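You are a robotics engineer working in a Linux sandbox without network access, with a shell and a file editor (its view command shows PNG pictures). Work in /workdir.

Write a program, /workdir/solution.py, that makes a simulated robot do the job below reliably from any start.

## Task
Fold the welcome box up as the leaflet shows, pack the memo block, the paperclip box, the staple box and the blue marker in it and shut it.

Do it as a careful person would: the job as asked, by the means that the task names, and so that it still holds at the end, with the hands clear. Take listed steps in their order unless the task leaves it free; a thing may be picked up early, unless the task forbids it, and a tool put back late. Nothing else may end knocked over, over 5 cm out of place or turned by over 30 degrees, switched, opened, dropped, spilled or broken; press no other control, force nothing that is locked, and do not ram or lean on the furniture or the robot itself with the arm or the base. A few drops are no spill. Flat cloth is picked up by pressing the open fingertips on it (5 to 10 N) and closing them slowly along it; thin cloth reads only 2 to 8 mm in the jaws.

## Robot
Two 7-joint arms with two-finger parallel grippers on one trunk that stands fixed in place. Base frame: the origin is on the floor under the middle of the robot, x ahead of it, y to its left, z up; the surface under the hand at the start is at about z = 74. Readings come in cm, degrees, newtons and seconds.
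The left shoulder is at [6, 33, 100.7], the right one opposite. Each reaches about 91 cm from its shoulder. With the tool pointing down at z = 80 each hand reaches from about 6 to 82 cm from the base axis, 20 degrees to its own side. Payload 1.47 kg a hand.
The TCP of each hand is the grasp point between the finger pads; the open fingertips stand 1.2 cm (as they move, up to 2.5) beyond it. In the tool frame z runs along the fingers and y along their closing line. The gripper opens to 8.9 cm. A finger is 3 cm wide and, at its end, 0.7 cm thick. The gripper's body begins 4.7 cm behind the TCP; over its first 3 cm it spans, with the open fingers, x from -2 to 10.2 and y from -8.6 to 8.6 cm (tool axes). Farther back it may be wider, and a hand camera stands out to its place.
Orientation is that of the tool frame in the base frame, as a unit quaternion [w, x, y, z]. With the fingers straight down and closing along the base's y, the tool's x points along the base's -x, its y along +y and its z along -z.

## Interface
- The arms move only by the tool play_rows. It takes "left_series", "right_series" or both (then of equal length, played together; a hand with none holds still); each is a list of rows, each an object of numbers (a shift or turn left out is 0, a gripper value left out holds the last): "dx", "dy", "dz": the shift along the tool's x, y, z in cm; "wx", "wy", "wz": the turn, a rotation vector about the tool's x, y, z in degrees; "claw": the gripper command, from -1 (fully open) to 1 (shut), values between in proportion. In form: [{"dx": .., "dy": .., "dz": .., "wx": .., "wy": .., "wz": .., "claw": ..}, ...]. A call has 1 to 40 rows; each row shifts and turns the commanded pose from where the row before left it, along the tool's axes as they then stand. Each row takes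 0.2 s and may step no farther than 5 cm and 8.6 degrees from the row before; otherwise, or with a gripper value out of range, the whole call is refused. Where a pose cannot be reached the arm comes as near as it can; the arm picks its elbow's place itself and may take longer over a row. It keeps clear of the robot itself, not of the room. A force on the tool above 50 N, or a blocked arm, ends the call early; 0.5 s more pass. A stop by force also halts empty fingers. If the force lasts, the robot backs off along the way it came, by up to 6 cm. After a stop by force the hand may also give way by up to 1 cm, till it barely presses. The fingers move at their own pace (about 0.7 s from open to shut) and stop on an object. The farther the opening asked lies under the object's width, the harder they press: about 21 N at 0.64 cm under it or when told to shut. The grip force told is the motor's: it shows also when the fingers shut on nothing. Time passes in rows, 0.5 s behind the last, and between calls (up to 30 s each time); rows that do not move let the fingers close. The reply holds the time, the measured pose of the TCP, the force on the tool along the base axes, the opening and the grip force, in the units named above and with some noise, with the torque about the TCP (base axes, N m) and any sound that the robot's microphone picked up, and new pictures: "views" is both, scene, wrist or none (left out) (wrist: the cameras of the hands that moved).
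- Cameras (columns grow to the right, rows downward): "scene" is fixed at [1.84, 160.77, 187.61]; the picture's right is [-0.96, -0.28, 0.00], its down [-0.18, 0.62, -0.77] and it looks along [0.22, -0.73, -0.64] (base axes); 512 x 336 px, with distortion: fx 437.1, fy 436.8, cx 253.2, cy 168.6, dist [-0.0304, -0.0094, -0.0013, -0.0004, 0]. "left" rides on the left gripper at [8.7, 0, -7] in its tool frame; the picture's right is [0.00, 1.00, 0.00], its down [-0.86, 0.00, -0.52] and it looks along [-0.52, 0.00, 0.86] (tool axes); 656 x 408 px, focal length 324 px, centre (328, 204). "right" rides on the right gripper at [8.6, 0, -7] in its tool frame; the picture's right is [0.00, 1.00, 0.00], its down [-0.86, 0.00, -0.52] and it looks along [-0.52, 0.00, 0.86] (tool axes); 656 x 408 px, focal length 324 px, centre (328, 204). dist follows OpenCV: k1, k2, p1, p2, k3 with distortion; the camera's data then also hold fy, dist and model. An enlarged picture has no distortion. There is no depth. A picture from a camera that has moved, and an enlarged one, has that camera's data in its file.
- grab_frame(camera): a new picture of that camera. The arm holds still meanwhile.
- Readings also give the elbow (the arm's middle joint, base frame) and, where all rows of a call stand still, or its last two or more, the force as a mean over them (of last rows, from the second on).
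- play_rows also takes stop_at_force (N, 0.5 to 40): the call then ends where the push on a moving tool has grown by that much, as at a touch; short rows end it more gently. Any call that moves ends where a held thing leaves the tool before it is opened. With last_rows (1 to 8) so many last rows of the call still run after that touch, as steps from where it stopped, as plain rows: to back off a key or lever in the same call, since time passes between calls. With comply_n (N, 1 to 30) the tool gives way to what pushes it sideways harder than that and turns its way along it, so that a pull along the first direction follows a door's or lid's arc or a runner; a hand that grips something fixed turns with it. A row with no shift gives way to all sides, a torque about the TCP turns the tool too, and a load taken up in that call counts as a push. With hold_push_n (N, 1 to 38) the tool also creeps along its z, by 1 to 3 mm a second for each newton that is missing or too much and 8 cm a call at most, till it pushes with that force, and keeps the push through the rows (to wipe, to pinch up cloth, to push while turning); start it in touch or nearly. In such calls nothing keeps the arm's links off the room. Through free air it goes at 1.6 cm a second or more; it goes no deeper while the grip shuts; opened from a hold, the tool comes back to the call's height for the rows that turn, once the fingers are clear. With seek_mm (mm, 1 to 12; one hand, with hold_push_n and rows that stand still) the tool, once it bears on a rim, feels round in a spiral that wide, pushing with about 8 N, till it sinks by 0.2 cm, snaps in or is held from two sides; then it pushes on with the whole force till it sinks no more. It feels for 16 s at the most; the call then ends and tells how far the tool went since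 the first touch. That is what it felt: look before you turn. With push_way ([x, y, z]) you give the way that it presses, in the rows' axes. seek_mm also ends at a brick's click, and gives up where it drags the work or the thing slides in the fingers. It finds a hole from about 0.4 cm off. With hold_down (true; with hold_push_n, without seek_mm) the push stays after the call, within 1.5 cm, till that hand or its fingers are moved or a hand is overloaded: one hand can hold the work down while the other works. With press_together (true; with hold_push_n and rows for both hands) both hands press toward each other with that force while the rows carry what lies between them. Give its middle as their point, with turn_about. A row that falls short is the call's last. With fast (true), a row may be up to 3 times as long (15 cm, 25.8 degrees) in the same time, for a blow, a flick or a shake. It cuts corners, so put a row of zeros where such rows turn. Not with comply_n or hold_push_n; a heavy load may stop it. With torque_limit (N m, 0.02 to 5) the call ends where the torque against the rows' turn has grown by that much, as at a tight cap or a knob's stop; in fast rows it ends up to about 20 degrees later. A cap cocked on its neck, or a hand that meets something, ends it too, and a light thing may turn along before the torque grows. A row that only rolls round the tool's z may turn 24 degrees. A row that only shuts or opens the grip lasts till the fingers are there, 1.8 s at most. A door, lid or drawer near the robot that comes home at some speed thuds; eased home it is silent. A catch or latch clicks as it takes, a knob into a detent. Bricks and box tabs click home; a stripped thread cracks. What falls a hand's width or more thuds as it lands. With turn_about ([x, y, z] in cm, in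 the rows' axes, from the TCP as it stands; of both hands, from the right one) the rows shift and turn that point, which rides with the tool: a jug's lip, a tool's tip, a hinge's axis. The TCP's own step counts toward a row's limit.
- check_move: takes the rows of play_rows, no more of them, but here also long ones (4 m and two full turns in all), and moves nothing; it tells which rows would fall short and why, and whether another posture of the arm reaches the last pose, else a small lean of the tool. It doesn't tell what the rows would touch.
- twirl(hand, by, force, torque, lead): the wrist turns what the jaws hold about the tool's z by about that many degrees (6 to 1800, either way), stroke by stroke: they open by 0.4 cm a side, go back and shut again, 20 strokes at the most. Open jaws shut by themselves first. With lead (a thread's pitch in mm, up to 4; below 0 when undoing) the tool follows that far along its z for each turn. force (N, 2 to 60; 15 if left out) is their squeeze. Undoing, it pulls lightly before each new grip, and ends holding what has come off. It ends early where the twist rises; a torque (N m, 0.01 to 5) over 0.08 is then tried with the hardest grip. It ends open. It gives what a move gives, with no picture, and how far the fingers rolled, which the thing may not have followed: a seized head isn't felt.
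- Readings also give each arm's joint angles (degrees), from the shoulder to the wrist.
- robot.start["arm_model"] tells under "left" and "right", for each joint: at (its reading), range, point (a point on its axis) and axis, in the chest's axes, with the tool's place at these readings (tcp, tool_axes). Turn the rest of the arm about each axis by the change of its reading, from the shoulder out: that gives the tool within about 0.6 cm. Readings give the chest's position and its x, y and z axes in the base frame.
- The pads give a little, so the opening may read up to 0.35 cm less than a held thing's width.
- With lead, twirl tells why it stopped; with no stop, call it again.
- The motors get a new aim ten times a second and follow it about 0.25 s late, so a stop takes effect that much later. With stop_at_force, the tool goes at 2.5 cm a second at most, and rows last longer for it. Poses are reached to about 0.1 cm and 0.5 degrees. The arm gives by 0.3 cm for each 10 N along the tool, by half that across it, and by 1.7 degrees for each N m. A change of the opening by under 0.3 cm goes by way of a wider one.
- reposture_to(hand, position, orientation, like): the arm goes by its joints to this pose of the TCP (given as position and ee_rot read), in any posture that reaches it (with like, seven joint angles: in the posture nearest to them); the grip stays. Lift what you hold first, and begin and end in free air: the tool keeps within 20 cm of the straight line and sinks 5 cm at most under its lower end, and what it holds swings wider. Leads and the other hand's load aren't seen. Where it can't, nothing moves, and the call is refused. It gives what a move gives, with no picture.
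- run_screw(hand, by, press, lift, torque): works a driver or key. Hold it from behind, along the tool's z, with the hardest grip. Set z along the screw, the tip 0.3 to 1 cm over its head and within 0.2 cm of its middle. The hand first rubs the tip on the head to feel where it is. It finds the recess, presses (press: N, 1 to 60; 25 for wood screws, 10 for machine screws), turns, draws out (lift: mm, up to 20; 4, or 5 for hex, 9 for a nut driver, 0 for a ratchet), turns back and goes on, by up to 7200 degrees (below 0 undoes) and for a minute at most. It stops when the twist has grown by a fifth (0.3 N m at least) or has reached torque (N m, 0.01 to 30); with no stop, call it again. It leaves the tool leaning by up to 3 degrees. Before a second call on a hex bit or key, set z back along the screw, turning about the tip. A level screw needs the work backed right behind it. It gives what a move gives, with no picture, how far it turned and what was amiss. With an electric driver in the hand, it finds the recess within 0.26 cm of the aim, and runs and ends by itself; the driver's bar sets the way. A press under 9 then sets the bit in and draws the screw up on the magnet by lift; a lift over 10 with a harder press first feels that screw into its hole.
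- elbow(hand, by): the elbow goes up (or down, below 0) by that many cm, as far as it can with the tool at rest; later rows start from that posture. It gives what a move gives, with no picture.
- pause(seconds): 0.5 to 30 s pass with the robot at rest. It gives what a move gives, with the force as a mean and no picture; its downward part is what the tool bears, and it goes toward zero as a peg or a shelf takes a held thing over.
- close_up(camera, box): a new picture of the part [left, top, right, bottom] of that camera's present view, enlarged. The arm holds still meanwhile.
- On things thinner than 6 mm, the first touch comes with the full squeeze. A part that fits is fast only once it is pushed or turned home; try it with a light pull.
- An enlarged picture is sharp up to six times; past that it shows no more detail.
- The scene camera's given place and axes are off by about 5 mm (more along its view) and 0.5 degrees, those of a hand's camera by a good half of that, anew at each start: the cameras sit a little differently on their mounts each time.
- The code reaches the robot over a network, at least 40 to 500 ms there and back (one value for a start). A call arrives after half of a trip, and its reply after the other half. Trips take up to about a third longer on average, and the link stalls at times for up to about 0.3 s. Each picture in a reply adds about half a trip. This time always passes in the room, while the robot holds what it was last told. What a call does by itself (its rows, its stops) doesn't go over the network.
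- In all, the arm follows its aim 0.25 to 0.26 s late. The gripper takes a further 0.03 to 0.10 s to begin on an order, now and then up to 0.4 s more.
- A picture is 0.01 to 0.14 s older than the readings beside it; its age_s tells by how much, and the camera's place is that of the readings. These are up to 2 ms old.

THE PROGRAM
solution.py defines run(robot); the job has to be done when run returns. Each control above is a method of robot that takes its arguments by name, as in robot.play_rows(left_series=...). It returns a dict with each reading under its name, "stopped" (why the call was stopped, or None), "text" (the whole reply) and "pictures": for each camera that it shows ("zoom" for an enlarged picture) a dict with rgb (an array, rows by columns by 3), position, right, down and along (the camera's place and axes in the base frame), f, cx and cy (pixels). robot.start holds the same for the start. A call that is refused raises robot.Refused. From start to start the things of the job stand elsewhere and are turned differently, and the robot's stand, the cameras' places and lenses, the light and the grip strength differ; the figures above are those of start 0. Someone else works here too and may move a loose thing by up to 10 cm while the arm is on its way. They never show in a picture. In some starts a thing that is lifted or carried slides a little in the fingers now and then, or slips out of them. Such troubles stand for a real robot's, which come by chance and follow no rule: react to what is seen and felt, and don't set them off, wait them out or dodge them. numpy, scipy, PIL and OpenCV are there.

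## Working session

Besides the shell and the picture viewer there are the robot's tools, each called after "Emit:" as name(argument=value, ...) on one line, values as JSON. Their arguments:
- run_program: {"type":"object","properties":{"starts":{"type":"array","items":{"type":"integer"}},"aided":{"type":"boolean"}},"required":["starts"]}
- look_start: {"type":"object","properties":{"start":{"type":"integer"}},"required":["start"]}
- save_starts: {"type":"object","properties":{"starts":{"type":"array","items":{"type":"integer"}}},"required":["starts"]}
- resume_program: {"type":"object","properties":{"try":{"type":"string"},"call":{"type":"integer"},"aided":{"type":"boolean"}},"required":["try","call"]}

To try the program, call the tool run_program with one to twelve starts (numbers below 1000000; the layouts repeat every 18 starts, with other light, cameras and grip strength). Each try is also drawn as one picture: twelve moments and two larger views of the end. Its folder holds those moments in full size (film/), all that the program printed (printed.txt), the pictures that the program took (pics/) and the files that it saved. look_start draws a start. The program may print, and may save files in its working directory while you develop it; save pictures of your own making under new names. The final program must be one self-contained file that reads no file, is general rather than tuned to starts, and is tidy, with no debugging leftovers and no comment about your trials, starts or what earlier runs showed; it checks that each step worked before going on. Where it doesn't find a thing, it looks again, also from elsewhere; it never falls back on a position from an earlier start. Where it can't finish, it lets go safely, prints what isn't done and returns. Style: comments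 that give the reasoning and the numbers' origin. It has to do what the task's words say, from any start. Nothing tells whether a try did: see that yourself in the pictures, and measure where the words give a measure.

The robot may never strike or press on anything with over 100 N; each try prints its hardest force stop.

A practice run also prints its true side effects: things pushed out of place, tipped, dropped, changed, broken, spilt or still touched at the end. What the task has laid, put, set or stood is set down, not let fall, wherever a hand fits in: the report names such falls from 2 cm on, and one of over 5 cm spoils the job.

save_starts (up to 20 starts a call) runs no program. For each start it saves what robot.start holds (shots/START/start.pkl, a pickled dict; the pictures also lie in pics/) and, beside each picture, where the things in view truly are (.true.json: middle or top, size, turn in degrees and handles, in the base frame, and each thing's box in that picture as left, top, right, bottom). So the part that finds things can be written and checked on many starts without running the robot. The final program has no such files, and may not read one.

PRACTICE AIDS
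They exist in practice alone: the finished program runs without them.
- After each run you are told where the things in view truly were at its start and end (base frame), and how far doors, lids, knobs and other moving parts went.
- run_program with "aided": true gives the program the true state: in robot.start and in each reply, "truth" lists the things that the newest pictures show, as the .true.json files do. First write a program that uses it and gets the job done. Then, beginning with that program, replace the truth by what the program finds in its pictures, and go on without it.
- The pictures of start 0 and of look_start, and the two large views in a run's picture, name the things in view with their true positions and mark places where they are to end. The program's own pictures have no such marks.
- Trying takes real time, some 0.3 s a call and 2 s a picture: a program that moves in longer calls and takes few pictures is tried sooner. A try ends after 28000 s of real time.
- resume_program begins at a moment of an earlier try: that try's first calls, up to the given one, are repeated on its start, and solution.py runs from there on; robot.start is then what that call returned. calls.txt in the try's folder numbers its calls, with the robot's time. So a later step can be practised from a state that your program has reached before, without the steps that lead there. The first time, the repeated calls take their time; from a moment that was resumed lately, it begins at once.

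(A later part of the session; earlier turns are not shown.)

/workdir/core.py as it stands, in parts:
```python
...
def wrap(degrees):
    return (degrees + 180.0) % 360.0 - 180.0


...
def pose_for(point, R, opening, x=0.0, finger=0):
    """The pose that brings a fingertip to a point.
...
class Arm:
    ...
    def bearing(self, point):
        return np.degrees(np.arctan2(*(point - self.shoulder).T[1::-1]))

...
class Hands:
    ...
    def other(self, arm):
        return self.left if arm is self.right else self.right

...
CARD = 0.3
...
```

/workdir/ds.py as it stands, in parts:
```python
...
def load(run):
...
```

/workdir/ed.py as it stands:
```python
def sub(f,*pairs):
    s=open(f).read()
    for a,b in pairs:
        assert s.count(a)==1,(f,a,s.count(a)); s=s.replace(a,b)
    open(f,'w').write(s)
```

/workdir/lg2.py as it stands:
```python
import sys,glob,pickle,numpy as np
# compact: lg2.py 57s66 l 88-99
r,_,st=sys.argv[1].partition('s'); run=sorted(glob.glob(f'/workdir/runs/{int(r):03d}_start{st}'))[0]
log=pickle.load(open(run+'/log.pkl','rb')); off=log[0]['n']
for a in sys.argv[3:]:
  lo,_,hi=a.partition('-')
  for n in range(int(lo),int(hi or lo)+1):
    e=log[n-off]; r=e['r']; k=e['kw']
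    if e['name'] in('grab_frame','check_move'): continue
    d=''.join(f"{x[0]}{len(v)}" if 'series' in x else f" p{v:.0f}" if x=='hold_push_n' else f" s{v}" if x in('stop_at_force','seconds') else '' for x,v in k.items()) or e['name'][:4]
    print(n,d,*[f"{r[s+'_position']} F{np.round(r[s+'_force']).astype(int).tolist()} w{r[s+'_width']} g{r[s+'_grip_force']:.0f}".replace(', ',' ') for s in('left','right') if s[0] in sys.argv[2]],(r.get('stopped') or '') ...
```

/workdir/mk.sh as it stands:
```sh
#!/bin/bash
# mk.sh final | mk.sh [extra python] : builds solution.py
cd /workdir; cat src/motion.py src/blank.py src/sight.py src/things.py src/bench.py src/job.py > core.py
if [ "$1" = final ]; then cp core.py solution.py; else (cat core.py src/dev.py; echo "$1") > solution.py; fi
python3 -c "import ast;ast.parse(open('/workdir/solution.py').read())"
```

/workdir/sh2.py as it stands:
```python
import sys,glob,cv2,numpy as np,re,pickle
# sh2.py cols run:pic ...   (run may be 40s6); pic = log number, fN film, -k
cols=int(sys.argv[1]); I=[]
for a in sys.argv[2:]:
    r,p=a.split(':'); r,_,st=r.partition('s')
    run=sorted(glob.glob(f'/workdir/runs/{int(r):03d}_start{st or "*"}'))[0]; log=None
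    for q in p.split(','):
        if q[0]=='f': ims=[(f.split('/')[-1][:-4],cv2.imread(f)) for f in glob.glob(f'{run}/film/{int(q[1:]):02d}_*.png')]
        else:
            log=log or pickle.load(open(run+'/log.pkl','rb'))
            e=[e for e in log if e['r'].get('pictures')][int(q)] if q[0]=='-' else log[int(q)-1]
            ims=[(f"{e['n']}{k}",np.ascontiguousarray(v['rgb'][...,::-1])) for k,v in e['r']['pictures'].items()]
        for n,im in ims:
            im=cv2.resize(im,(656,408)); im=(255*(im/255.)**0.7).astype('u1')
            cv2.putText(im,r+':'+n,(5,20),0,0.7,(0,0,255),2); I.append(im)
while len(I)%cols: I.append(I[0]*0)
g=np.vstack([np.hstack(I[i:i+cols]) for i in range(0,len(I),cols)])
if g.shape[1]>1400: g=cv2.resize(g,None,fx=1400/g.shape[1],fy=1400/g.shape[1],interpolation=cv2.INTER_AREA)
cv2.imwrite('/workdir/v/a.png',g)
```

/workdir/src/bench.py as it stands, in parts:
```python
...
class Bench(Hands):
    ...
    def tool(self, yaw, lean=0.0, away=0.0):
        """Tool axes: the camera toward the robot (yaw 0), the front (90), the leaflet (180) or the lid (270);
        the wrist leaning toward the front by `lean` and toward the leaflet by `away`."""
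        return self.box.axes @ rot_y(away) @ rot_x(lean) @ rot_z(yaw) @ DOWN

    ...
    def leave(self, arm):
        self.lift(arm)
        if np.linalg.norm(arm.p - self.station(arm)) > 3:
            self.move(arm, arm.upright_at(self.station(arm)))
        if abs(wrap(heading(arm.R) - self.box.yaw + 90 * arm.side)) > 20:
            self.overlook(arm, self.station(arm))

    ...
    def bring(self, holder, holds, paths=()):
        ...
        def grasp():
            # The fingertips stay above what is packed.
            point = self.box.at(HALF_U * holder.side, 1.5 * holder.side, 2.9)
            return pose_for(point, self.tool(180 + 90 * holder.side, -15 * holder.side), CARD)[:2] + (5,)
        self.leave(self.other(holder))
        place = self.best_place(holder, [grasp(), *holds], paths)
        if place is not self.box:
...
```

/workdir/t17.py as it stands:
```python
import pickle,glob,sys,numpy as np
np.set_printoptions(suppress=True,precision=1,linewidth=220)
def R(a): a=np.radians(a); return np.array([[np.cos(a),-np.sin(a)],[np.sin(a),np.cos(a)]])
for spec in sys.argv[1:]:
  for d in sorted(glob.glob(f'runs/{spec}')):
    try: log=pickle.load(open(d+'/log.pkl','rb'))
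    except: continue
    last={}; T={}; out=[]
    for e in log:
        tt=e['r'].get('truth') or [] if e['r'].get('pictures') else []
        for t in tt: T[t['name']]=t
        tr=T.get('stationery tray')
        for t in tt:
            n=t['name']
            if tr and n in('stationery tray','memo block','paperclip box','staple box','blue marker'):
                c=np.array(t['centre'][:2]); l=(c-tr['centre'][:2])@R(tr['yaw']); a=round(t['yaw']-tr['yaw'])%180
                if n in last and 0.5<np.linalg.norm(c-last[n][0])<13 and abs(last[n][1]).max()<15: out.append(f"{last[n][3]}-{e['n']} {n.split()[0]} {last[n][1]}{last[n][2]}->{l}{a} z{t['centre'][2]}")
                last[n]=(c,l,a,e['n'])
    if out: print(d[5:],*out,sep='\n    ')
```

```bash
cd /workdir && python3 - <<'E'
import pickle,numpy as np
np.set_printoptions(suppress=True,precision=1,linewidth=200)
for run,ns in (('061_start44',(72,74,75,78,89,92,93,94,111,112,113,114,115)),('061_start98',(74,75,76,77,81))):
    log=pickle.load(open(f'runs/{run}/log.pkl','rb'))
    for n in ns:
        e=log[n-1]; r=e['r']
        if 'left_joint angles' in r: print(run[-2:],n,e['name'][:5],'L',r['left_joint angles'],r['left_elbow'],'R',r['right_joint angles'],r['right_elbow'],r['right_position'],np.round(r['right_force']))
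log=pickle.load(open('runs/061_start44/log.pkl','rb'))
print(log[74]['r']['text'][:900]); print(log[93]['r']['text'][:900])
E
sed -n 1,32p runs/061_start98/out.txt | cut -c1-200; OMP_NUM_THREADS=1 python3 dry.py -v 8:9 | head -30; cat dry.py
```

```text
44 72 play_ L [-20.8, -8.4, 2.1, 109.2, 0.2, 79.3, 52.1] [7.07, 33.03, 130.5] R [95.5, 56.4, -33.6, 74.4, 33.9, 43.6, 175.2] [6.16, -5.86, 113.22] [28.07, 35.29, 79.27] [0. 0. 1.]
44 74 play_ L [-24.7, 4.5, -2.5, 94.7, 0.3, 80.5, 51.9] [12.74, 36.36, 129.43] R [95.1, 56.4, -33.3, 74.1, 33.9, 44.0, 175.2] [6.65, -5.9, 113.52] [28.01, 35.26, 79.22] [-0.  0. -1.]
44 75 play_ L [-24.7, 4.6, -2.5, 94.6, 0.3, 80.7, 51.9] [12.91, 36.48, 129.64] R [95.4, 54.7, -34.0, 74.2, 33.1, 45.6, 175.5] [6.36, -6.62, 114.14] [28.03, 35.23, 81.0] [ 1. -0.  0.]
44 78 play_ L [-24.7, 4.6, -2.5, 94.5, 0.3, 80.7, 51.9] [12.91, 36.48, 129.64] R [95.5, 54.5, -34.1, 74.3, 33.0, 45.7, 175.5] [6.6, -6.4, 114.3] [28.01, 35.19, 81.17] [-0. -0.  0.]
44 89 play_ L [-24.7, 4.6, -2.8, 94.4, 0.3, 81.2, 31.3] [12.91, 36.52, 129.44] R [56.5, 31.0, 8.4, 106.9, -24.0, 13.8, -155.9] [16.43, -16.02, 123.36] [33.9, 27.59, 85.05] [-0. -0.  1.]
44 92 play_ L [-24.7, 4.6, -2.8, 94.4, 0.3, 81.2, 31.3] [12.91, 36.52, 129.44] R [60.9, 40.6, 2.1, 105.5, -28.9, 4.1, -150.5] [16.91, -12.82, 119.59] [33.9, 27.8, 77.49] [-0. -1.  1.]
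44 93 play_ L [-24.7, 4.6, -2.8, 94.4, 0.3, 81.2, 31.3] [12.91, 36.52, 129.44] R [61.6, 41.7, 1.2, 104.9, -29.3, 3.1, -149.8] [17.03, -12.38, 119.07] [33.94, 28.08, 76.89] [-0. -3. 10.]
44 94 play_ L [-24.7, 4.6, -2.8, 94.4, 0.3, 81.2, 31.3] [12.91, 36.52, 129.44] R [61.6, 42.0, 0.9, 104.8, -30.3, 2.1, -149.1] [17.2, -12.41, 119.14] [34.1, 28.23, 76.95] [-1. -1.  3.]
44 111 play_ L [-24.5, 5.0, -3.3, 94.0, 0.4, 80.9, 31.1] [12.94, 36.74, 129.64] R [61.5, 41.2, 1.9, 104.5, -25.6, 4.7, -153.3] [16.8, -12.78, 119.25] [34.02, 28.29, 77.48] [0. 0. 0.]
44 112 play_ L [-24.5, 5.0, -3.3, 94.0, 0.4, 80.9, 31.1] [12.94, 36.74, 129.64] R [62.1, 42.1, 1.0, 104.3, -26.1, 3.4, -152.5] [16.63, -12.21, 118.9] [34.08, 28.36, 76.88] [-0. -3.  8.]
44 113 play_ L [-24.5, 5.0, -3.3, 94.0, 0.4, 80.9, 31.1] [12.94, 36.74, 129.64] R [62.8, 42.8, 0.1, 103.8, -26.7, 2.5, -151.6] [16.78, -11.88, 118.41] [34.14, 28.63, 76.71] [ -4. -12.  34.]
44 114 play_ L [-24.5, 5.0, -3.3, 94.0, 0.4, 80.9, 31.2] [12.94, 36.74, 129.64] R [62.8, 42.7, -0.2, 104.5, -27.0, 0.9, -151.4] [17.01, -11.67, 118.69] [34.19, 28.54, 76.78] [-2. -5. 31.]
44 115 play_ L [-24.5, 5.0, -3.3, 94.0, 0.4, 80.9, 31.1] [12.94, 36.74, 129.64] R [62.2, 42.7, 0.3, 104.7, -27.2, 0.3, -151.6] [17.02, -11.91, 118.74] [34.25, 28.5, 76.77] [-2. -3. 33.]
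98 74 play_ L [-17.0, -8.4, -1.4, 109.2, -0.5, 79.2, 52.5] [6.96, 33.48, 130.48] R [95.6, 56.7, -33.8, 73.9, 34.1, 43.9, 175.4] [6.31, -6.17, 113.48] [27.91, 35.43, 79.3] [ 0. -0.  0.]
98 75 play_ L [-17.0, -8.4, -1.4, 109.2, -0.5, 79.2, 52.5] [6.96, 33.48, 130.48] R [95.5, 56.6, -33.7, 74.0, 34.0, 43.9, 175.3] [6.31, -6.17, 113.48] [27.92, 35.41, 79.28] [ 1. -0.  0.]
98 76 play_ L [-21.2, 4.8, -6.2, 94.6, 0.8, 80.7, 51.5] [12.75, 36.34, 129.25] R [95.5, 56.6, -33.7, 74.0, 34.0, 43.8, 175.3] [6.31, -6.17, 113.48] [27.91, 35.41, 79.27] [-0. -0.  0.]
98 77 play_ L [-21.2, 4.8, -6.2, 94.6, 0.8, 80.7, 51.5] [12.75, 36.34, 129.25] R [95.8, 55.1, -34.4, 73.7, 33.2, 45.6, 175.8] [6.17, -6.36, 114.14] [27.91, 35.48, 81.01] [-0. -0.  1.]
98 81 play_ L [-21.2, 4.8, -6.2, 94.6, 0.8, 80.7, 51.5] [12.75, 36.34, 129.25] R [95.7, 55.1, -34.4, 73.7, 33.2, 45.6, 175.8] [6.17, -6.36, 114.14] [27.92, 35.49, 81.04] [1. 0. 0.]
t: 135.7
left_position: [50.77, 55.9, 106.99]
left_ee_rot: [0.001, 0.77, 0.638, 0.001]
left_force: [0.0, -0.6, 0.3]
left_ft_torque: [-0.02, 0.01, -0.02]
left_width: 5.61
left_grip_force: 0.0
left_joint angles: [-24.7, 4.6, -2.5, 94.6, 0.3, 80.7, 51.9]
left_elbow: [12.91, 36.48, 129.64]
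right_position: [28.03, 35.23, 81.0]
right_ee_rot: [0.111, -0.502, 0.855, 0.066]
right_force: [1.2, -0.1, 0.5]
right_ft_torque: [-0.01, 0.0, -0.05]
right_width: 5.01
right_grip_force: 0.0
right_joint angles: [95.4, 54.7, -34.0, 74.2, 33.1, 45.6, 175.5]
right_elbow: [6.36, -6.62, 114.14]
right hand out of reach, approached as far as the arm can: row 1 (row 1: the arm would meet the other arm; short by 1.1 cm and 0.0 degrees)
right joints allow a turn about the tool's z of: [0.0, -360.0]
chest position: [0.01, -0.01, 100.69]
chest axes: [[1.0, 0.0, 0.0], [0.0, 1.0, 0.0], [0.0, 0.0, 1.0]]
t: 164.9
left_position: [50.55, 56.0, 107.04]
left_ee_rot: [0.0, 0.871, 0.491, -0.002]
left_force: [-0.6, 0.7, 0.2]
left_mean force: [-0.04, -0.09, 0.17]
left_ft_torque: [-0.02, 0.0, 0.03]
left_width: 5.61
left_grip_force: 0.1
left_joint angles: [-24.7, 4.6, -2.8, 94.4, 0.3, 81.2, 31.3]
left_elbow: [12.91, 36.52, 129.44]
right_position: [34.1, 28.23, 76.95]
right_ee_rot: [0.233, -0.49, 0.829, 0.139]
right_force: [-1.0, -0.7, 2.7]
right_mean force: [-3.68, -7.24, 19.8]
right_ft_torque: [-0.07, 0.0, -0.02]
right_width: 5.52
right_grip_force: 0.3
right_joint angles: [61.6, 42.0, 0.9, 104.8, -30.3, 2.1, -149.1]
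right_elbow: [17.2, -12.41, 119.14]
right joints allow a turn about the tool's z of: [360.0, -50.0]
chest position: [0.01, -0.01, 100.69]
chest axes: [[1.0, 0.0, 0.0], [0.0, 1.0, 0.0], [0.0, 0.0, 1.0]]
stops so far: 1, the hardest at 50 N
stopped in row 5 (right hand): the force on th
== 0 find the blank [0s]
6 survey<calibrate 570:0.94/822:0.92 err[-0.54  0.13] 0.2
layout 8 None
  mounts [ 0.22  0.33  0.15 -0.09  0.27 -0.13] [-0.26  0.05  0.32  0.09 -0.14  0.05] [38.27 21.45 74.  ] -19.7 leaflet [23.92  0.58] 3
== 30 fold the side walls [64s]
36 go<hop<steady 698:0.96/252:0.94/684:0.94 err[-0.02 -0.01] 0.2
46 go<fold_side<fold_sides 709:0.95/152:0.91 err[ 0.02 -0.09] 0.2
59 check<fold_side<fold_sides 353:0.98 err[-0.15 -0.03] -0.3 NS=91(89) NFE=-20(-20) NBE=-20(-20)
  place [-4.5 10. ] -10 home [-4.41 10.  ] -10
71 go<hop<bring 688:0.96/685:0.95/434:0.93 err[-0.03  0.03] -0.3
   * 77 ow 1: the arm would meet the other arm; short by 1.1 cm and 0.0 degrees) right joints allow a turn about the tool's z of
TROUBLE 77 the right arm was stopped | ['fold_sides', 'steady', 'hop', 'lift', 'shift', 'move']
   * 79 ow 1: the arm would meet the other arm; short by 1.5 cm and 0.0 degrees) right joints allow a turn about the tool's z of
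   * 80 ow 1: the arm would meet the other arm; short by 2.8 cm and 0.0 degrees) right joints allow a turn about the tool's z of
   * 81 ow 1: the arm would meet the other arm; short by 3.8 cm and 2.0 degrees) right joints allow a turn about the tool's z of
85 survey 595:0.95/803:0.92 err[0.02 0.06] -0.1
93 go<hop<steady 638:0.96/644:0.94/354:0.97 err[0.03 0.01] -0.1
103 go<fold_side<fold_sides 567:0.93/162:0.99 err[-0.04  0.09] -0.3
116 check<fold_side<fold_sides 351:0.95 err[0.04 0.16] 0.7 FS=94(92) FFE=-31(-32) FBE=-33(-32)
== 116 fold the back ears [252s]
  place [ 3. -2.] 20 home [-2.08  7.95] 11
124 hop<bring<steady 838:0.95/478:0.89 err[-0.1  0.1] -0.1
134 hop<steady<fold_ears 600:0.96/314:0.99 err[0.02 0.11] -0.4
144 go<fold_ear<fold_ears 553:0.95/315:0.97 err[0.09 0.09] 0.5
151 check<fold_ear<fold_ears 356:0.97 err[0.08 0.23] 0.5 FBE=-10(-10)
TROUBLE 151 the far back ear stands at only -10 degrees | ['fold_ears', 'fold_ear', 'check', 'require']
164 survey 797:0.97/912:0.91 err[ 0.09 -0.  ] 0.4 FBE=-10(-10)
172 go<hop<steady 930:0.96/796:0.95/306:0.98 err[ 0.08 -0.03] 0.4 FBE=-10(-10)
182 go<fold_ear<fold_ears 744:0.95/306:0.97 err[0.05 0.18] 0.4 FBE=-11(-10)
189 check<fold_ear<fold_ears 390:0.82 err[0.25 0.73] -0.2 FBE=104(91)
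196 go<fold_ear<fold_ears 818:0.94/383:0.89 err[0.12 0.16] 0.6 FBE=101(91)
203 check<fold_ear<fold_ears 440:0.86 err[0.08 0.39] 0.3 NBE=94(92) FBE=100(91)
8 [38. 22.] -20 t=759  | near side:  [[-5, 10, -10]] | front ears:  [[1, 4, 20]] | raise back:  [[-2, -8, 10]] | far wing:  [[-3, -6, 5]]
import sys,re,numpy as np,cv2
from fake import *
import items as IT
from multiprocessing import Pool
G={}; exec(open('core.py').read(),G)
Box,Job,Hands,Failed,vec=[G[k] for k in('Box','Job','Hands','Failed','vec')]
G['require']=lambda c,m: None
def one(i):
    r=Fake(i%18); T=IT.truth(i%18); b=T['welcome box']; msgs=[]
    rng=np.random.default_rng(i); jit=(i>=18)*rng.uniform(-1,1,3)*[3,4,5]
    def find(it,view,near,reach):
        if reach==10: return False
        if it.centre is None: t=T[it.name]; it.centre=vec(*t['centre'][:2],74); it.yaw=t['yaw']+90
        return True
    G['Item'].find=find; G['refine']=lambda *a:0; G['support']=lambda *a:(100,1); G['search']=lambda *a:0
    class J(Job):
        def look(s,arm): return None
        def keep_bent(s,arm,n,t): s.rest(t)
        def pick(s,it,p,R,o): s.move(s.right,(p+6*G['UP'],R,o)); s.move(s.right,(p,R,o)); s.grip(s.right,it.span)
        def adopt(s,views,box):
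            if s.home is None: s.box.centre=vec(b['centre'][0]+jit[0],b['centre'][1]+jit[1],74); s.box.yaw=b['yaw']+jit[2]
            s.box.angle.update(s.locked); return True
        def best_place(s,*a):
            p=super().best_place(*a)
            if p is not s.box: r.stat.setdefault(r.phase,{}).setdefault('pl',(0,[]))[1].append(np.r_[s.box.local(p.centre)[:2],p.yaw-s.box.yaw].round().astype(int).tolist())
            return p
        def pack(s,it):
            super().pack(it); it.centre=s.box.at(*it.spot[:2]); it.yaw=s.box.yaw+it.spot[2]
        def fold_side(s,arm,name): r.phase=name; super().fold_side(arm,name)
        def let_go(s,t): msgs.append((r.phase,str(t))); super().let_go(t)
    j=J(r); L,R,box=j.left,j.right,j.box; home=Box((b['centre'][0]+jit[0],b['centre'][1]+jit[1],74),b['yaw']+jit[2])
    G['print']=lambda *a:0
    import pickle; D=pickle.load(open('lay.pkl','rb')); lf=[t for k,t in {**T,**D.get(i%18,{})}.items() if 'leaflet' in k]
    if lf: lf=lf[0]; LF=Box((*lf['centre'][:2],74),lf['yaw']+90); LF.centre=LF.centre+vec(*jit[:2],0)
    else: LF=Box(home.at(15.5+9.65+1.5,8),home.yaw)
    if i%18==14: LF=Box(home.at(25.1,-9.1)+G['rot_z'](home.yaw+22)@vec(9.35,0,0),home.yaw+22)
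    def lfind(s,*a): s.centre,s.yaw=LF.at(-9.35,0),LF.yaw
    G['Leaflet'].find=lfind
    def watch(n,q):
        p,Rm,P_,A=ARM[n].fk(q); u,v,z=LF.local(np.vstack([G['hull']((p,Rm,r.w[n])),P_[4]])).T
        return dict(q4=(q[3],n[0]),leaf=(np.max([(-9.65+.5*z-u)*.894,abs(v)-21,z-26.5],0).min(),n[0]))
    r.watch=watch
    def ph(n): r.phase=n
    if TR:
        orig=r.reply
        def rep(*a,**k):
            o=orig(*a,**k)
            if r.phase in TR: print(r.n,sys._getframe(1).f_code.co_name[:6],[f.f_code.co_name for f in (sys._getframe(2),sys._getframe(3),sys._getframe(4))],*[f"{n[0]} {home.local(o[n+'_position']).round()} {r.q[n].round()}" for n in ARM])
            return o
        r.reply=rep
    err=''
    for title,*step in j.plan():
        ph(title.replace('fold the ','').replace('raise the back wall','raise back').replace('pack the ',''))
        if not j.attempt(*step): err='FAILED '+title; break
    o=[]
    TH=lambda p:dict(big=float(os.environ.get('BIG',12)) if p!='raise back' else 10.4,small=5,own=12.5,lim=-1,q4=35,err=-.3,sw=-60,leaf=1.0,ease=0)
    for p,d in r.stat.items():
        bad=[f"{k}={v[0]:.1f}{'/'.join(map(str,v[1:-1]))}@{v[-1]+1}" for k,v in d.items() if k!='pl' and v[0]<TH(p)[k]]
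        if bad or V and 'pl' in d: o.append(f"{p}: {' '.join(bad)}"+(f" {d['pl'][1]}" if 'pl' in d else ''))
    return f"{i} {home.centre[:2].round()} {home.yaw:.0f} t={r.t:.0f} {err} | "+' | '.join(o)+''.join('\n      '+' '.join(map(str,m))[:170].replace('np.float64','') for m in msgs[-3:])
import os; TR=os.environ.get('TR'); V='-v' in sys.argv
if __name__=='__main__':
    L=[k for a in sys.argv[1:] if a!='-v' for k in (range(*map(int,a.split(':'))) if ':' in a else [int(a)])]
    with Pool(2) as p:
        for o in p.imap(one,L): print(o,flush=True)
```

```bash
cd /workdir && cat fake.py | head -90; python3 - <<'E'
import pickle,glob,numpy as np
# q6 during holds, all recent runs
for d in sorted(glob.glob('/workdir/runs/06[01]*')):
    log=pickle.load(open(d+'/log.pkl','rb')); o=[]
    for e in log:
        k=e['kw']
        if k.get('hold_down') and k.get('hold_push_n',0)>=20:
            s='left' if 'left_series' in k else 'right'
            q=e['r'][s+'_joint angles']
            if abs(q[5])<22 and (not o or e['n']-o[-1][0]>5): o.append((e['n'],s[0],round(q[5]),round(k['hold_push_n'])))
    print(d[-11:],o)
E
```

```text
# offline kinematic stand-in for the robot
from kin import *
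import collections,copy
BIG={'base','upper','elbow','fore','wrist'}
class Refused(Exception): pass
class Fake:
    Refused=Refused
    def __init__(s,i):
        s.start=pickle.load(open(f'/workdir/shots/{i}/start.pkl','rb'))
        s.q={n:np.array(s.start[n+'_joint angles']) for n in ARM}; s.cmd={n:ARM[n].fk(s.q[n])[:2] for n in ARM}; s.w={n:8.9 for n in ARM}
        s.phase='start'; s.stat=collections.OrderedDict(); s.t=0; s.n=0; s.watch=None
        s.start.update(s.reply())
    def reply(s,text='',push=None):
        r=dict(text=text+' click',stopped=None,t=s.t); s.n+=1
        for n,k in ARM.items():
            p,R,P,A=k.fk(s.q[n]); x,y,z,w=Ro.from_matrix(R).as_quat()
            r.update({n+'_position':p,n+'_ee_rot':[w,x,y,z],n+'_force':np.array([0,0,3.]) if push==n else np.zeros(3),n+'_ft_torque':np.zeros(3),n+'_width':max(s.w[n],.3),n+'_joint angles':s.q[n].round(1).tolist(),n+'_elbow':P[3]})
        return r
    def judge(s,n,q,err):
        o='left' if n=='right' else 'right'; a=skel(ARM[n],q); g=gaps(a,skel(ARM[o],s.q[o]))
        big=min(x for x in g if x[1] in BIG or x[2] in BIG); small=min(x for x in g if not(x[1] in BIG or x[2] in BIG))
        own=gaps({k:a[k] for k in('wrist','hand','cam','grip')},{k:a[k] for k in('base','upper')})[0]
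        fu=gaps({'fore':(a['fore'][1]*.5+a['fore'][0]*.5,a['fore'][1])},{k:a[k] for k in('base','upper')})[0]
        lim=np.minimum(q-ARM[n].lim[:,0],ARM[n].lim[:,1]-q)
        return dict(big=big,small=small,own=min(own,fu),lim=(lim.min(),n[0],int(lim.argmin())+1),err=(-err,n[0]),sw=(-abs(ARM[n].swivel(q)),n[0]))
    def note(s,n,q,err):
        d=s.stat.setdefault(s.phase,{})
        J=s.judge(n,q,err)
        if s.watch: J.update(s.watch(n,q))
        for k,v in J.items():
            if k not in d or v[0]<d[k][0]: d[k]=(*v,s.n)
    def follow(s,n,rows,each):
        k=ARM[n]; q=s.q[n]; p,R=s.cmd[n]
        for w in rows:
            d=np.array([w.get(a,0) for a in('dx','dy','dz')]); v=np.radians([w.get(a,0) for a in('wx','wy','wz')]); N=int(max(np.linalg.norm(d)/4.1,np.linalg.norm(v)/.15))+1
            for i in range(1,N+1):
                if np.linalg.norm(d)+np.linalg.norm(v)<1e-6: continue
                q,err=k.ik(q,p+R@d*i/N,R@Ro.from_rotvec(v*i/N).as_matrix()); each(q,err)
            p=p+R@d; R=R@Ro.from_rotvec(v).as_matrix()
        return q,(p,R)
    def play_rows(s,**kw):
        for n in ARM:
            rows=kw.get(n+'_series')
            if not rows: continue
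            s.q[n],_=s.follow(n,rows,lambda q,e:s.note(n,q,e)); s.cmd[n]=ARM[n].fk(s.q[n])[:2]
            for w in rows:
                if 'claw' in w: s.w[n]=(1-w['claw'])/2*8.9
            s.t+=.2*len(rows)+.8
            return s.reply(push=n if 'hold_push_n' in kw else None)
    def check_move(s,**kw):
        n=[n for n in ARM if n+'_series' in kw][0]; bad=[]
        def each(q,e):
            J=s.judge(n,q,e)
            if e>.5 or J['big'][0]<10.5 or J['own'][0]<11 or J['small'][0]<4: bad.append(f"{q.round()} {e:.1f} {J['big']} {J['own']}")
        s.follow(n,kw[n+'_series'],each)
        return dict(text='would fall short '+bad[0] if bad else 'ok',stopped=None)
    def reposture_to(s,hand,position,orientation,like):
        k=ARM[hand]; w,x,y,z=orientation; R=Ro.from_quat([x,y,z,w]).as_matrix(); like=np.array(like); q=np.clip(like,*k.lim.T)
        for _ in range(6):
            q,err=k.ik(q,position,R,it=30); J=k.jac(q)[2]; N=np.linalg.svd(J)[2][-1]; q=np.clip(q+N*(N@(like-q))*.7,*k.lim.T)
        q,err=k.ik(q,position,R,it=30)
        if err>.3: raise Refused('reposture')
        q0=s.q[hand]; ph=s.phase
        for f in np.linspace(0,1,8)[1:]: s.note(hand,q0+(q-q0)*f,0)
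        s.t+=1+abs(q-q0).max()/100; s.q[hand]=q; s.cmd[hand]=k.fk(q)[:2]
        return s.reply()
    def pause(s,seconds): s.t+=seconds; return s.reply()
    def grab_frame(s,camera): return s.reply()
    def elbow(s,hand,by): return s.reply()
060_start58 [(82, 'r', 21, 34)]
060_start66 [(86, 'r', 22, 34)]
060_start72 []
060_start73 [(82, 'r', 15, 34), (268, 'r', 21, 30)]
060_start74 [(83, 'r', 16, 34), (125, 'r', 21, 22), (270, 'r', 19, 30), (301, 'r', 18, 30), (324, 'r', 15, 30), (478, 'r', 18, 20)]
060_start78 [(40, 'l', 21, 34), (170, 'l', 14, 22), (198, 'l', 13, 30)]
060_start82 [(83, 'r', 3, 34), (125, 'r', 22, 22), (268, 'r', 18, 30)]
060_start86 [(84, 'r', 10, 34)]
060_start88 [(83, 'r', 18, 34), (270, 'r', 22, 30)]
060_start89 [(83, 'r', 19, 34), (104, 'r', 20, 34), (516, 'r', 12, 20)]
061_start44 [(94, 'r', 2, 34), (113, 'r', 2, 34), (331, 'r', 22, 30), (353, 'r', 21, 30)]
061_start58 [(83, 'r', 22, 34), (266, 'r', 20, 30)]
061_start66 [(85, 'r', 22, 34), (261, 'r', 21, 30)]
061_start93 [(301, 'r', 22, 30), (312, 'r', 21, 30), (352, 'r', 16, 30), (392, 'r', 19, 20), (512, 'r', 16, 20)]
061_start95 [(83, 'r', 8, 34), (268, 'r', 20, 30)]
061_start97 [(39, 'l', 22, 34), (159, 'l', 14, 22), (187, 'l', 13, 30)]
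061_start98 [(96, 'r', 2, 34), (176, 'r', 21, 22), (320, 'r', 13, 30), (351, 'r', 13, 30), (374, 'r', 11, 30), (405, 'r', 17, 20), (527, 'r', 15, 20)]
061_start99 [(267, 'r', 22, 30), (279, 'r', 21, 30), (318, 'r', 18, 30), (358, 'r', 19, 20), (478, 'r', 13, 20)]
```

```bash
cd /workdir && python3 lg2.py 61s98 lr 133-151 183-189; python3 lg2.py 61s44 lr 158-167; python3 sh2.py 3 61s98:144,151,182,189 61s44:160,167
```

```text
135 r2 [42.81 56.28 106.91] F[-1 -1 0] w5.92 g0 [38.55 27.32 77.37] F[0 0 1] w5.55 g0 
136 r8 p10 [42.8 56.27 106.92] F[1 0 0] w5.92 g0 [38.55 27.45 76.83] F[-1 -4 10] w5.67 g3 
137 r8 p22 [42.78 56.25 106.94] F[0 1 0] w5.92 g0 [38.59 27.59 76.76] F[-2 -6 22] w5.88 g8 
138 r3 p22 [42.79 56.25 106.93] F[0 1 -1] w5.92 g0 [38.57 27.57 76.78] F[-1 -2 21] w5.84 g7 
139 r3 p22 [42.78 56.26 106.93] F[0 0 0] w5.92 g0 [38.56 27.56 76.79] F[-1 0 21] w5.79 g6 
141 repo [42.79 56.43 106.99] F[0 0 0] w5.92 g0 [38.56 27.56 76.79] F[-1 -1 21] w5.79 g6 
143 l8 [55.61 42.18 85.64] F[0 0 1] w0.0 g17 [38.55 27.56 76.79] F[0 1 20] w5.79 g6 
145 l18 [50.8 36.38 78.52] F[0 3 3] w7.4 g1 [38.56 27.52 76.74] F[0 0 21] w5.79 g6 
146 l7 [49.04 35.67 78.9] F[1 2 2] w3.26 g11 [38.56 27.52 76.74] F[0 -1 21] w5.83 g6 
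147  s2 [49.04 35.67 78.9] F[1 2 3] w3.26 g11 [38.56 27.52 76.74] F[0 0 21] w5.83 g6 
148 l2 [49.03 35.63 78.89] F[1 1 2] w7.19 g0 [38.56 27.52 76.74] F[0 0 21] w5.83 g6 
149 l8 [47.26 35.72 78.35] F[-1 0 -1] w7.01 g0 [38.56 27.52 76.74] F[0 0 21] w5.83 g6 
150 l2 [47.26 35.8 85.08] F[0 0 1] w7.01 g0 [38.56 27.52 76.74] F[0 0 21] w5.83 g6 
183 l18 [50.97 36.3 78.27] F[-2 1 1] w7.01 g1 [38.55 27.29 76.76] F[0 0 22] w5.88 g7 
184 l8 [49.07 35.59 78.92] F[0 1 0] w1.81 g0 [38.55 27.29 76.76] F[-1 0 21] w5.88 g6 
185  s2 [49.06 35.59 78.91] F[0 -1 1] w1.81 g1 [38.55 27.29 76.76] F[-2 -1 22] w5.88 g6 
186 l2 [49.1 35.62 78.91] F[1 0 1] w6.98 g0 [38.55 27.29 76.76] F[-2 0 22] w5.88 g6 
187 l8 [47.31 35.45 78.29] F[-1 0 0] w6.98 g0 [38.55 27.29 76.76] F[-1 1 20] w5.88 g7 
188 l2 [47.29 35.57 85.15] F[0 -1 0] w6.98 g0 [38.55 27.29 76.76] F[0 -1 22] w5.88 g6 
159 l8 [56.31 42.2 85.8] F[2 1 1] w0.01 g23 [39.08 27.63 76.78] F[-1 -1 23] w5.76 g7 
161 l18 [51.32 36.23 78.17] F[-1 0 1] w7.0 g0 [39.08 27.63 76.78] F[0 -1 22] w5.82 g6 
162 l7 [49.54 35.91 78.84] F[1 0 -1] w1.74 g1 [39.08 27.63 76.78] F[1 1 22] w5.82 g7 
163  s2 [49.54 35.91 78.84] F[0 0 -1] w1.75 g0 [39.08 27.63 76.78] F[0 -1 22] w5.82 g6 
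164 l2 [49.5 35.88 78.89] F[0 -1 0] w7.04 g0 [39.08 27.63 76.78] F[-1 -2 21] w5.82 g7 
165 l8 [47.76 35.66 78.27] F[1 1 0] w7.04 g0 [39.08 27.63 76.78] F[-1 0 23] w5.82 g7 
166 l2 [47.62 35.75 85.11] F[0 0 0] w7.04 g0 [39.08 27.64 76.78] F[0 1 21] w5.82 g6 
```

View /workdir/v/a.png

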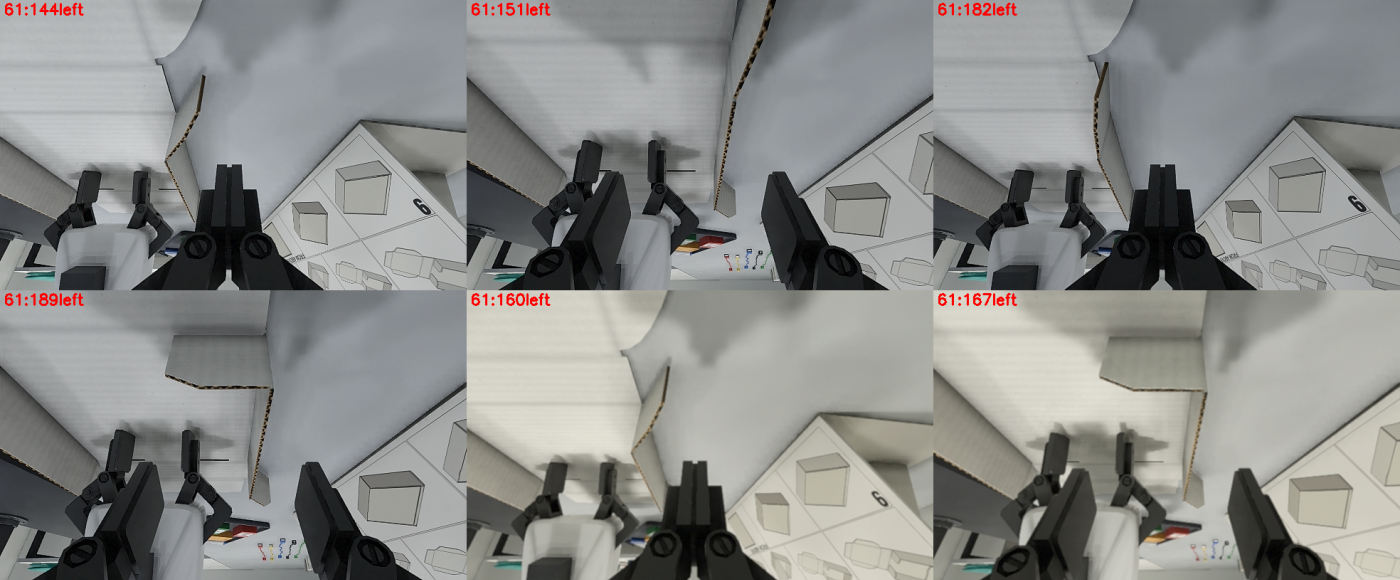

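```bash
cd /workdir && grep -A42 'pack the four' runs/061_start95/out.txt | cut -c1-150; python3 lg2.py 61s95 r 430-462; python3 t17.py '061*'; python3 sh2.py 2 61s95:437,454 2>&1 | tail -1
```

```text
== 393 pack the four things [992s]
   394 memo block 0.98 [ -2.32 -43.47] 63 False err [ 0.17 -0.03] z 75.3
   399 memo block 1.0 [ -2.47 -43.43] 65 False err [ 0.02 -0.03] z 75.3
405 follow<pack<pack_all 933:0.92 err[0.15 0.06] 0.9
   410 memo block 0.98 [ 0.11 -1.32] 89 True err [-0.02  0.04] z 75.2
   414 paperclip box 0.98 [ -9.16 -36.45] -20 False err [0.24 0.01] z 75.4
   419 paperclip box 0.99 [ -9.28 -36.32] -19 False err [0.09 0.11] z 75.4
424 follow<pack<pack_all 932:0.93 err[0.15 0.1 ] 0.9
   429 paperclip box 0.99 [-5.16 -2.1 ] -90 True err [ 0.07 -0.01] z 75.3
   433 staple box 0.97 [-11.82 -43.55] -26 False err [0.17 0.12] z 75.3
   438 staple box 0.99 [-11.82 -43.55] -26 False err [0.17 0.12] z 75.3
TROUBLE 440 a finger has landed on the staple box or on a neighbour | ['pack_all', 'pack', 'pick', 'require']
448 survey 952:0.93/922:0.93 err[ 0.05 -0.09] 0.7
   449 memo block 0.95 [ 0.17 -1.24] 89 True err [-0.05 -0.03] z 75.2
   450 paperclip box 0.92 [-4.95 -1.65] 89 True err [0.1  0.27] z 75.3
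   453 staple box 0.97 [ -6.39 -43.31] -27 False err [0.2  0.12] z 75.3
   458 staple box 0.97 [ -6.52 -43.43] -27 False err [ 0.1  -0.03] z 75.3
464 follow<pack<pack_all 909:0.93 err[0.13 0.03] 0.8
   469 staple box 0.97 [ 5.24 -1.91] -90 True err [ 0.07 -0.04] z 75.2
   475 blue marker 0.43 [  5.56 -47.04] 69 False err [ 0.16 -0.39] z 75.3
   480 blue marker 0.73 [  5.47 -46.81] 69 False err [ 0.01 -0.19] z 75.3
486 follow<pack<pack_all 785:0.92 err[0.03 0.1 ] 0.6
   491 blue marker 0.77 [0.27 5.2 ] 0 True err [0.46 0.11] z 75.2
== 491 check them [1158s]
   492 memo block 0.98 [ 0.23 -1.39] -90 True err [-0.02  0.02] z 75.2
   493 paperclip box 0.95 [-4.95 -2.21] -90 True err [ 0.18 -0.08] z 75.3
   494 staple box 0.97 [ 5.26 -1.93] -89 True err [-0.02 -0.03] z 75.2
   495 blue marker 0.74 [0.25 5.22] 0 True err [0.43 0.12] z 75.2
== 495 shut the box [1168s]
504 go<hop<steady 394:0.95/896:0.92/635:0.91 err[0.04 0.01] 0.5
514 go<reach_under_lid<shut 897:0.91/482:0.87 err[ 0.07 -0.11] 0.7
544 shut 303:0.94/558:0.96 err[ 0.08 -0.03] -0.1 lid=92(91)
DONE 544 1288
431 r9 [38.71 -9.39 105.19] F[1 1 0] w6.81 g0 
432 repo [38.7 -9.37 105.04] F[0 0 -1] w6.81 g0 
434 r4 [44.16 -20.84 104.48] F[0 0 0] w6.81 g0 
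435 repo [44.14 -20.76 104.67] F[0 -1 0] w6.81 g0 
437 r6 [39.9 -22.11 84.6] F[1 0 0] w7.88 g0 
439 r1 [40.06 -22.16 82.7] F[0 0 0] w7.88 g0 
440 r16 s4 [39.91 -22.05 77.77] F[-1 0 1] w7.92 g0 stopped in row 15 (right hand): the force on the tool change
441 r2 [39.91 -22.05 77.76] F[1 0 0] w8.87 g0 
442 r4 [39.77 -22.1 83.77] F[-1 0 1] w8.87 g0 
443 r2 [39.81 -22.01 89.81] F[0 1 0] w8.87 g0 
444 r8 [43.55 3.3 106.86] F[0 0 0] w8.87 g0 
445 repo [44.56 -8.83 109.95] F[1 0 0] w8.87 g0 
446 repo [44.56 -8.84 109.97] F[0 0 1] w8.87 g0 
452 repo [38.77 -9.44 104.98] F[0 0 -1] w8.87 g0 
454 r4 [44.99 -20.73 104.7] F[0 0 0] w8.87 g0 
455 repo [45.0 -20.69 104.61] F[-1 -1 0] w8.87 g0 
457 r5 [45.06 -20.83 84.69] F[1 -1 1] w7.87 g0 
459 r1 [44.78 -20.78 82.61] F[0 -1 1] w7.87 g0 
460 r15 s4 [45.0 -20.81 76.71] F[0 0 0] w7.87 g0 
461 r2 [44.99 -20.82 76.72] F[0 0 0] w6.59 g26 
462 r40 [45.63 19.18 83.04] F[-1 0 -1] w6.59 g26 
061_start95
    438-447 staple [ 3.8 -8. ]177->[ 1.6 -3.3]177 z75.3
ValueError: need at least one array to concatenate
```

```bash
cd /workdir && python3 - <<'E'
import pickle,glob,numpy as np
for d in sorted(glob.glob('/workdir/runs/0[56][0-9]*')):
    if int(d.split('/')[-1][:3])<57: continue
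    try: log=pickle.load(open(d+'/log.pkl','rb'))
    except Exception: continue
    if log[0]['n']!=1: continue
    o=[]
    for a,b in zip(log,log[1:]):
        for s in('left','right'):
            k=a['kw'].get(s+'_series'); k2=b['kw'].get(s+'_series')
            if k and k2 and len(k)==2 and k[0].get('claw')==1 and .15<a['r'][s+'_width']<.4 and 78.9<a['r'][s+'_position'][2]<79.6 and abs(b['r'][s+'_position'][2]-a['r'][s+'_position'][2])<.2:
                qa,qb=a['r'][s+'_joint angles'],b['r'][s+'_joint angles']
                if max(abs(qa[6]),abs(qb[6]))>150: o.append(f"{a['n']}{s[0]} {qa[6]:.0f}>{qb[6]:.0f} q3 {qa[2]:.0f}>{qb[2]:.0f}")
    st=int(d.split('start')[-1]); print(st%18,d[-11:],o)
E
```

```text
0 057_start54 []
1 057_start55 []
3 057_start57 []
4 057_start58 []
6 057_start60 []
7 057_start61 []
9 057_start63 []
10 057_start64 ['72r 152>157 q3 13>13', '112r 155>154 q3 13>11']
12 057_start66 ['174r 145>151 q3 9>6']
16 057_start70 []
4 060_start58 []
12 060_start66 []
0 060_start72 []
1 060_start73 []
2 060_start74 ['72r 163>142 q3 16>25', '113r 141>155 q3 24>17']
6 060_start78 []
10 060_start82 ['73r 152>150 q3 13>16']
14 060_start86 ['73r 146>162 q3 -9>-13']
16 060_start88 []
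17 060_start89 ['72r 147>158 q3 -6>-8', '134r 157>156 q3 -7>-7']
8 061_start44 ['71r 168>175 q3 -10>-34', '142r -157>-175 q3 14>31']
4 061_start58 []
12 061_start66 []
3 061_start93 []
5 061_start95 []
7 061_start97 []
8 061_start98 ['73r 168>175 q3 -10>-34', '126r -156>-175 q3 15>29']
9 061_start99 []
```

```bash
cd /workdir && python3 - <<'E'
from ed import *
sub('src/bench.py',("""            return pose_for(point, self.tool(180 + 90 * holder.side, -15 * holder.side), CARD)[:2] + (5,)
        self.leave(self.other(holder))
""","""            return pose_for(point, self.tool(yaw, -15 * holder.side), CARD)[:2] + (5,)
        # The camera is on the holder's side unless that takes the last joint near its end (175 degrees).
        yaw = 180 + 90 * holder.side
        yaw += 180 * (abs(wrap(self.box.yaw + yaw + 180 - holder.bearing(grasp()[0]))) > 160)
        self.leave(self.other(holder))
"""))
E
./mk.sh final; OMP_NUM_THREADS=1 python3 dry.py -v 2 8 10 11 14 17 | cut -c1-260
```

```text
2 [40. 21.] -7 t=767  | near side:  [[-3, 2, 20]] | back ears:  [[4, 0, -15]] | front ears:  [[-4, 2, 5]] | far wing:  [[0, -2, 10]]
8 [38. 22.] -20 t=766  | near side:  [[-4, 12, 0]] | front ears:  [[1, 2, 10]] | raise back:  [[0, -6, 15]] | far wing:  [[-4, -8, 0]]
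10 [41. 16.] -6 t=773  | near side:  [[-4, 0, 5]] | back ears:  [[6, 6, 0]] | front ears:  [[-3, 0, 0]] | far wing:  [[0, -2, 10]]
11 [41. 20.] -17 t=794  | near side:  [[-5, 10, -5]] | front ears:  [[4, 4, 5]] | raise back:  [[-1, -6, 20]] | far wing:  [[-1, -2, 15]] | near wing:  [[2, 0, 0]] | set the box for packing:  [[-3, -2, 0]]
14 [46. 22.] -11 t=790  | near side:  [[-5, 10, -10]] | front ears:  [[0, 0, 20]] | raise back:  [[-1, -8, 0]] | far wing:  [[2, -4, 15]] | near wing:  [[0, 0, -5]]
17 [48. 29.] -7 t=771  | near side:  [[-4, 8, 0]] | front ears:  [[0, -4, 5]] | raise back:  [[-2, -10, 0]] | far wing:  [[3, -2, 20]] | near wing:  [[2, 0, -5]] | set the box for packing:  [[-3, -2, -15]]
```

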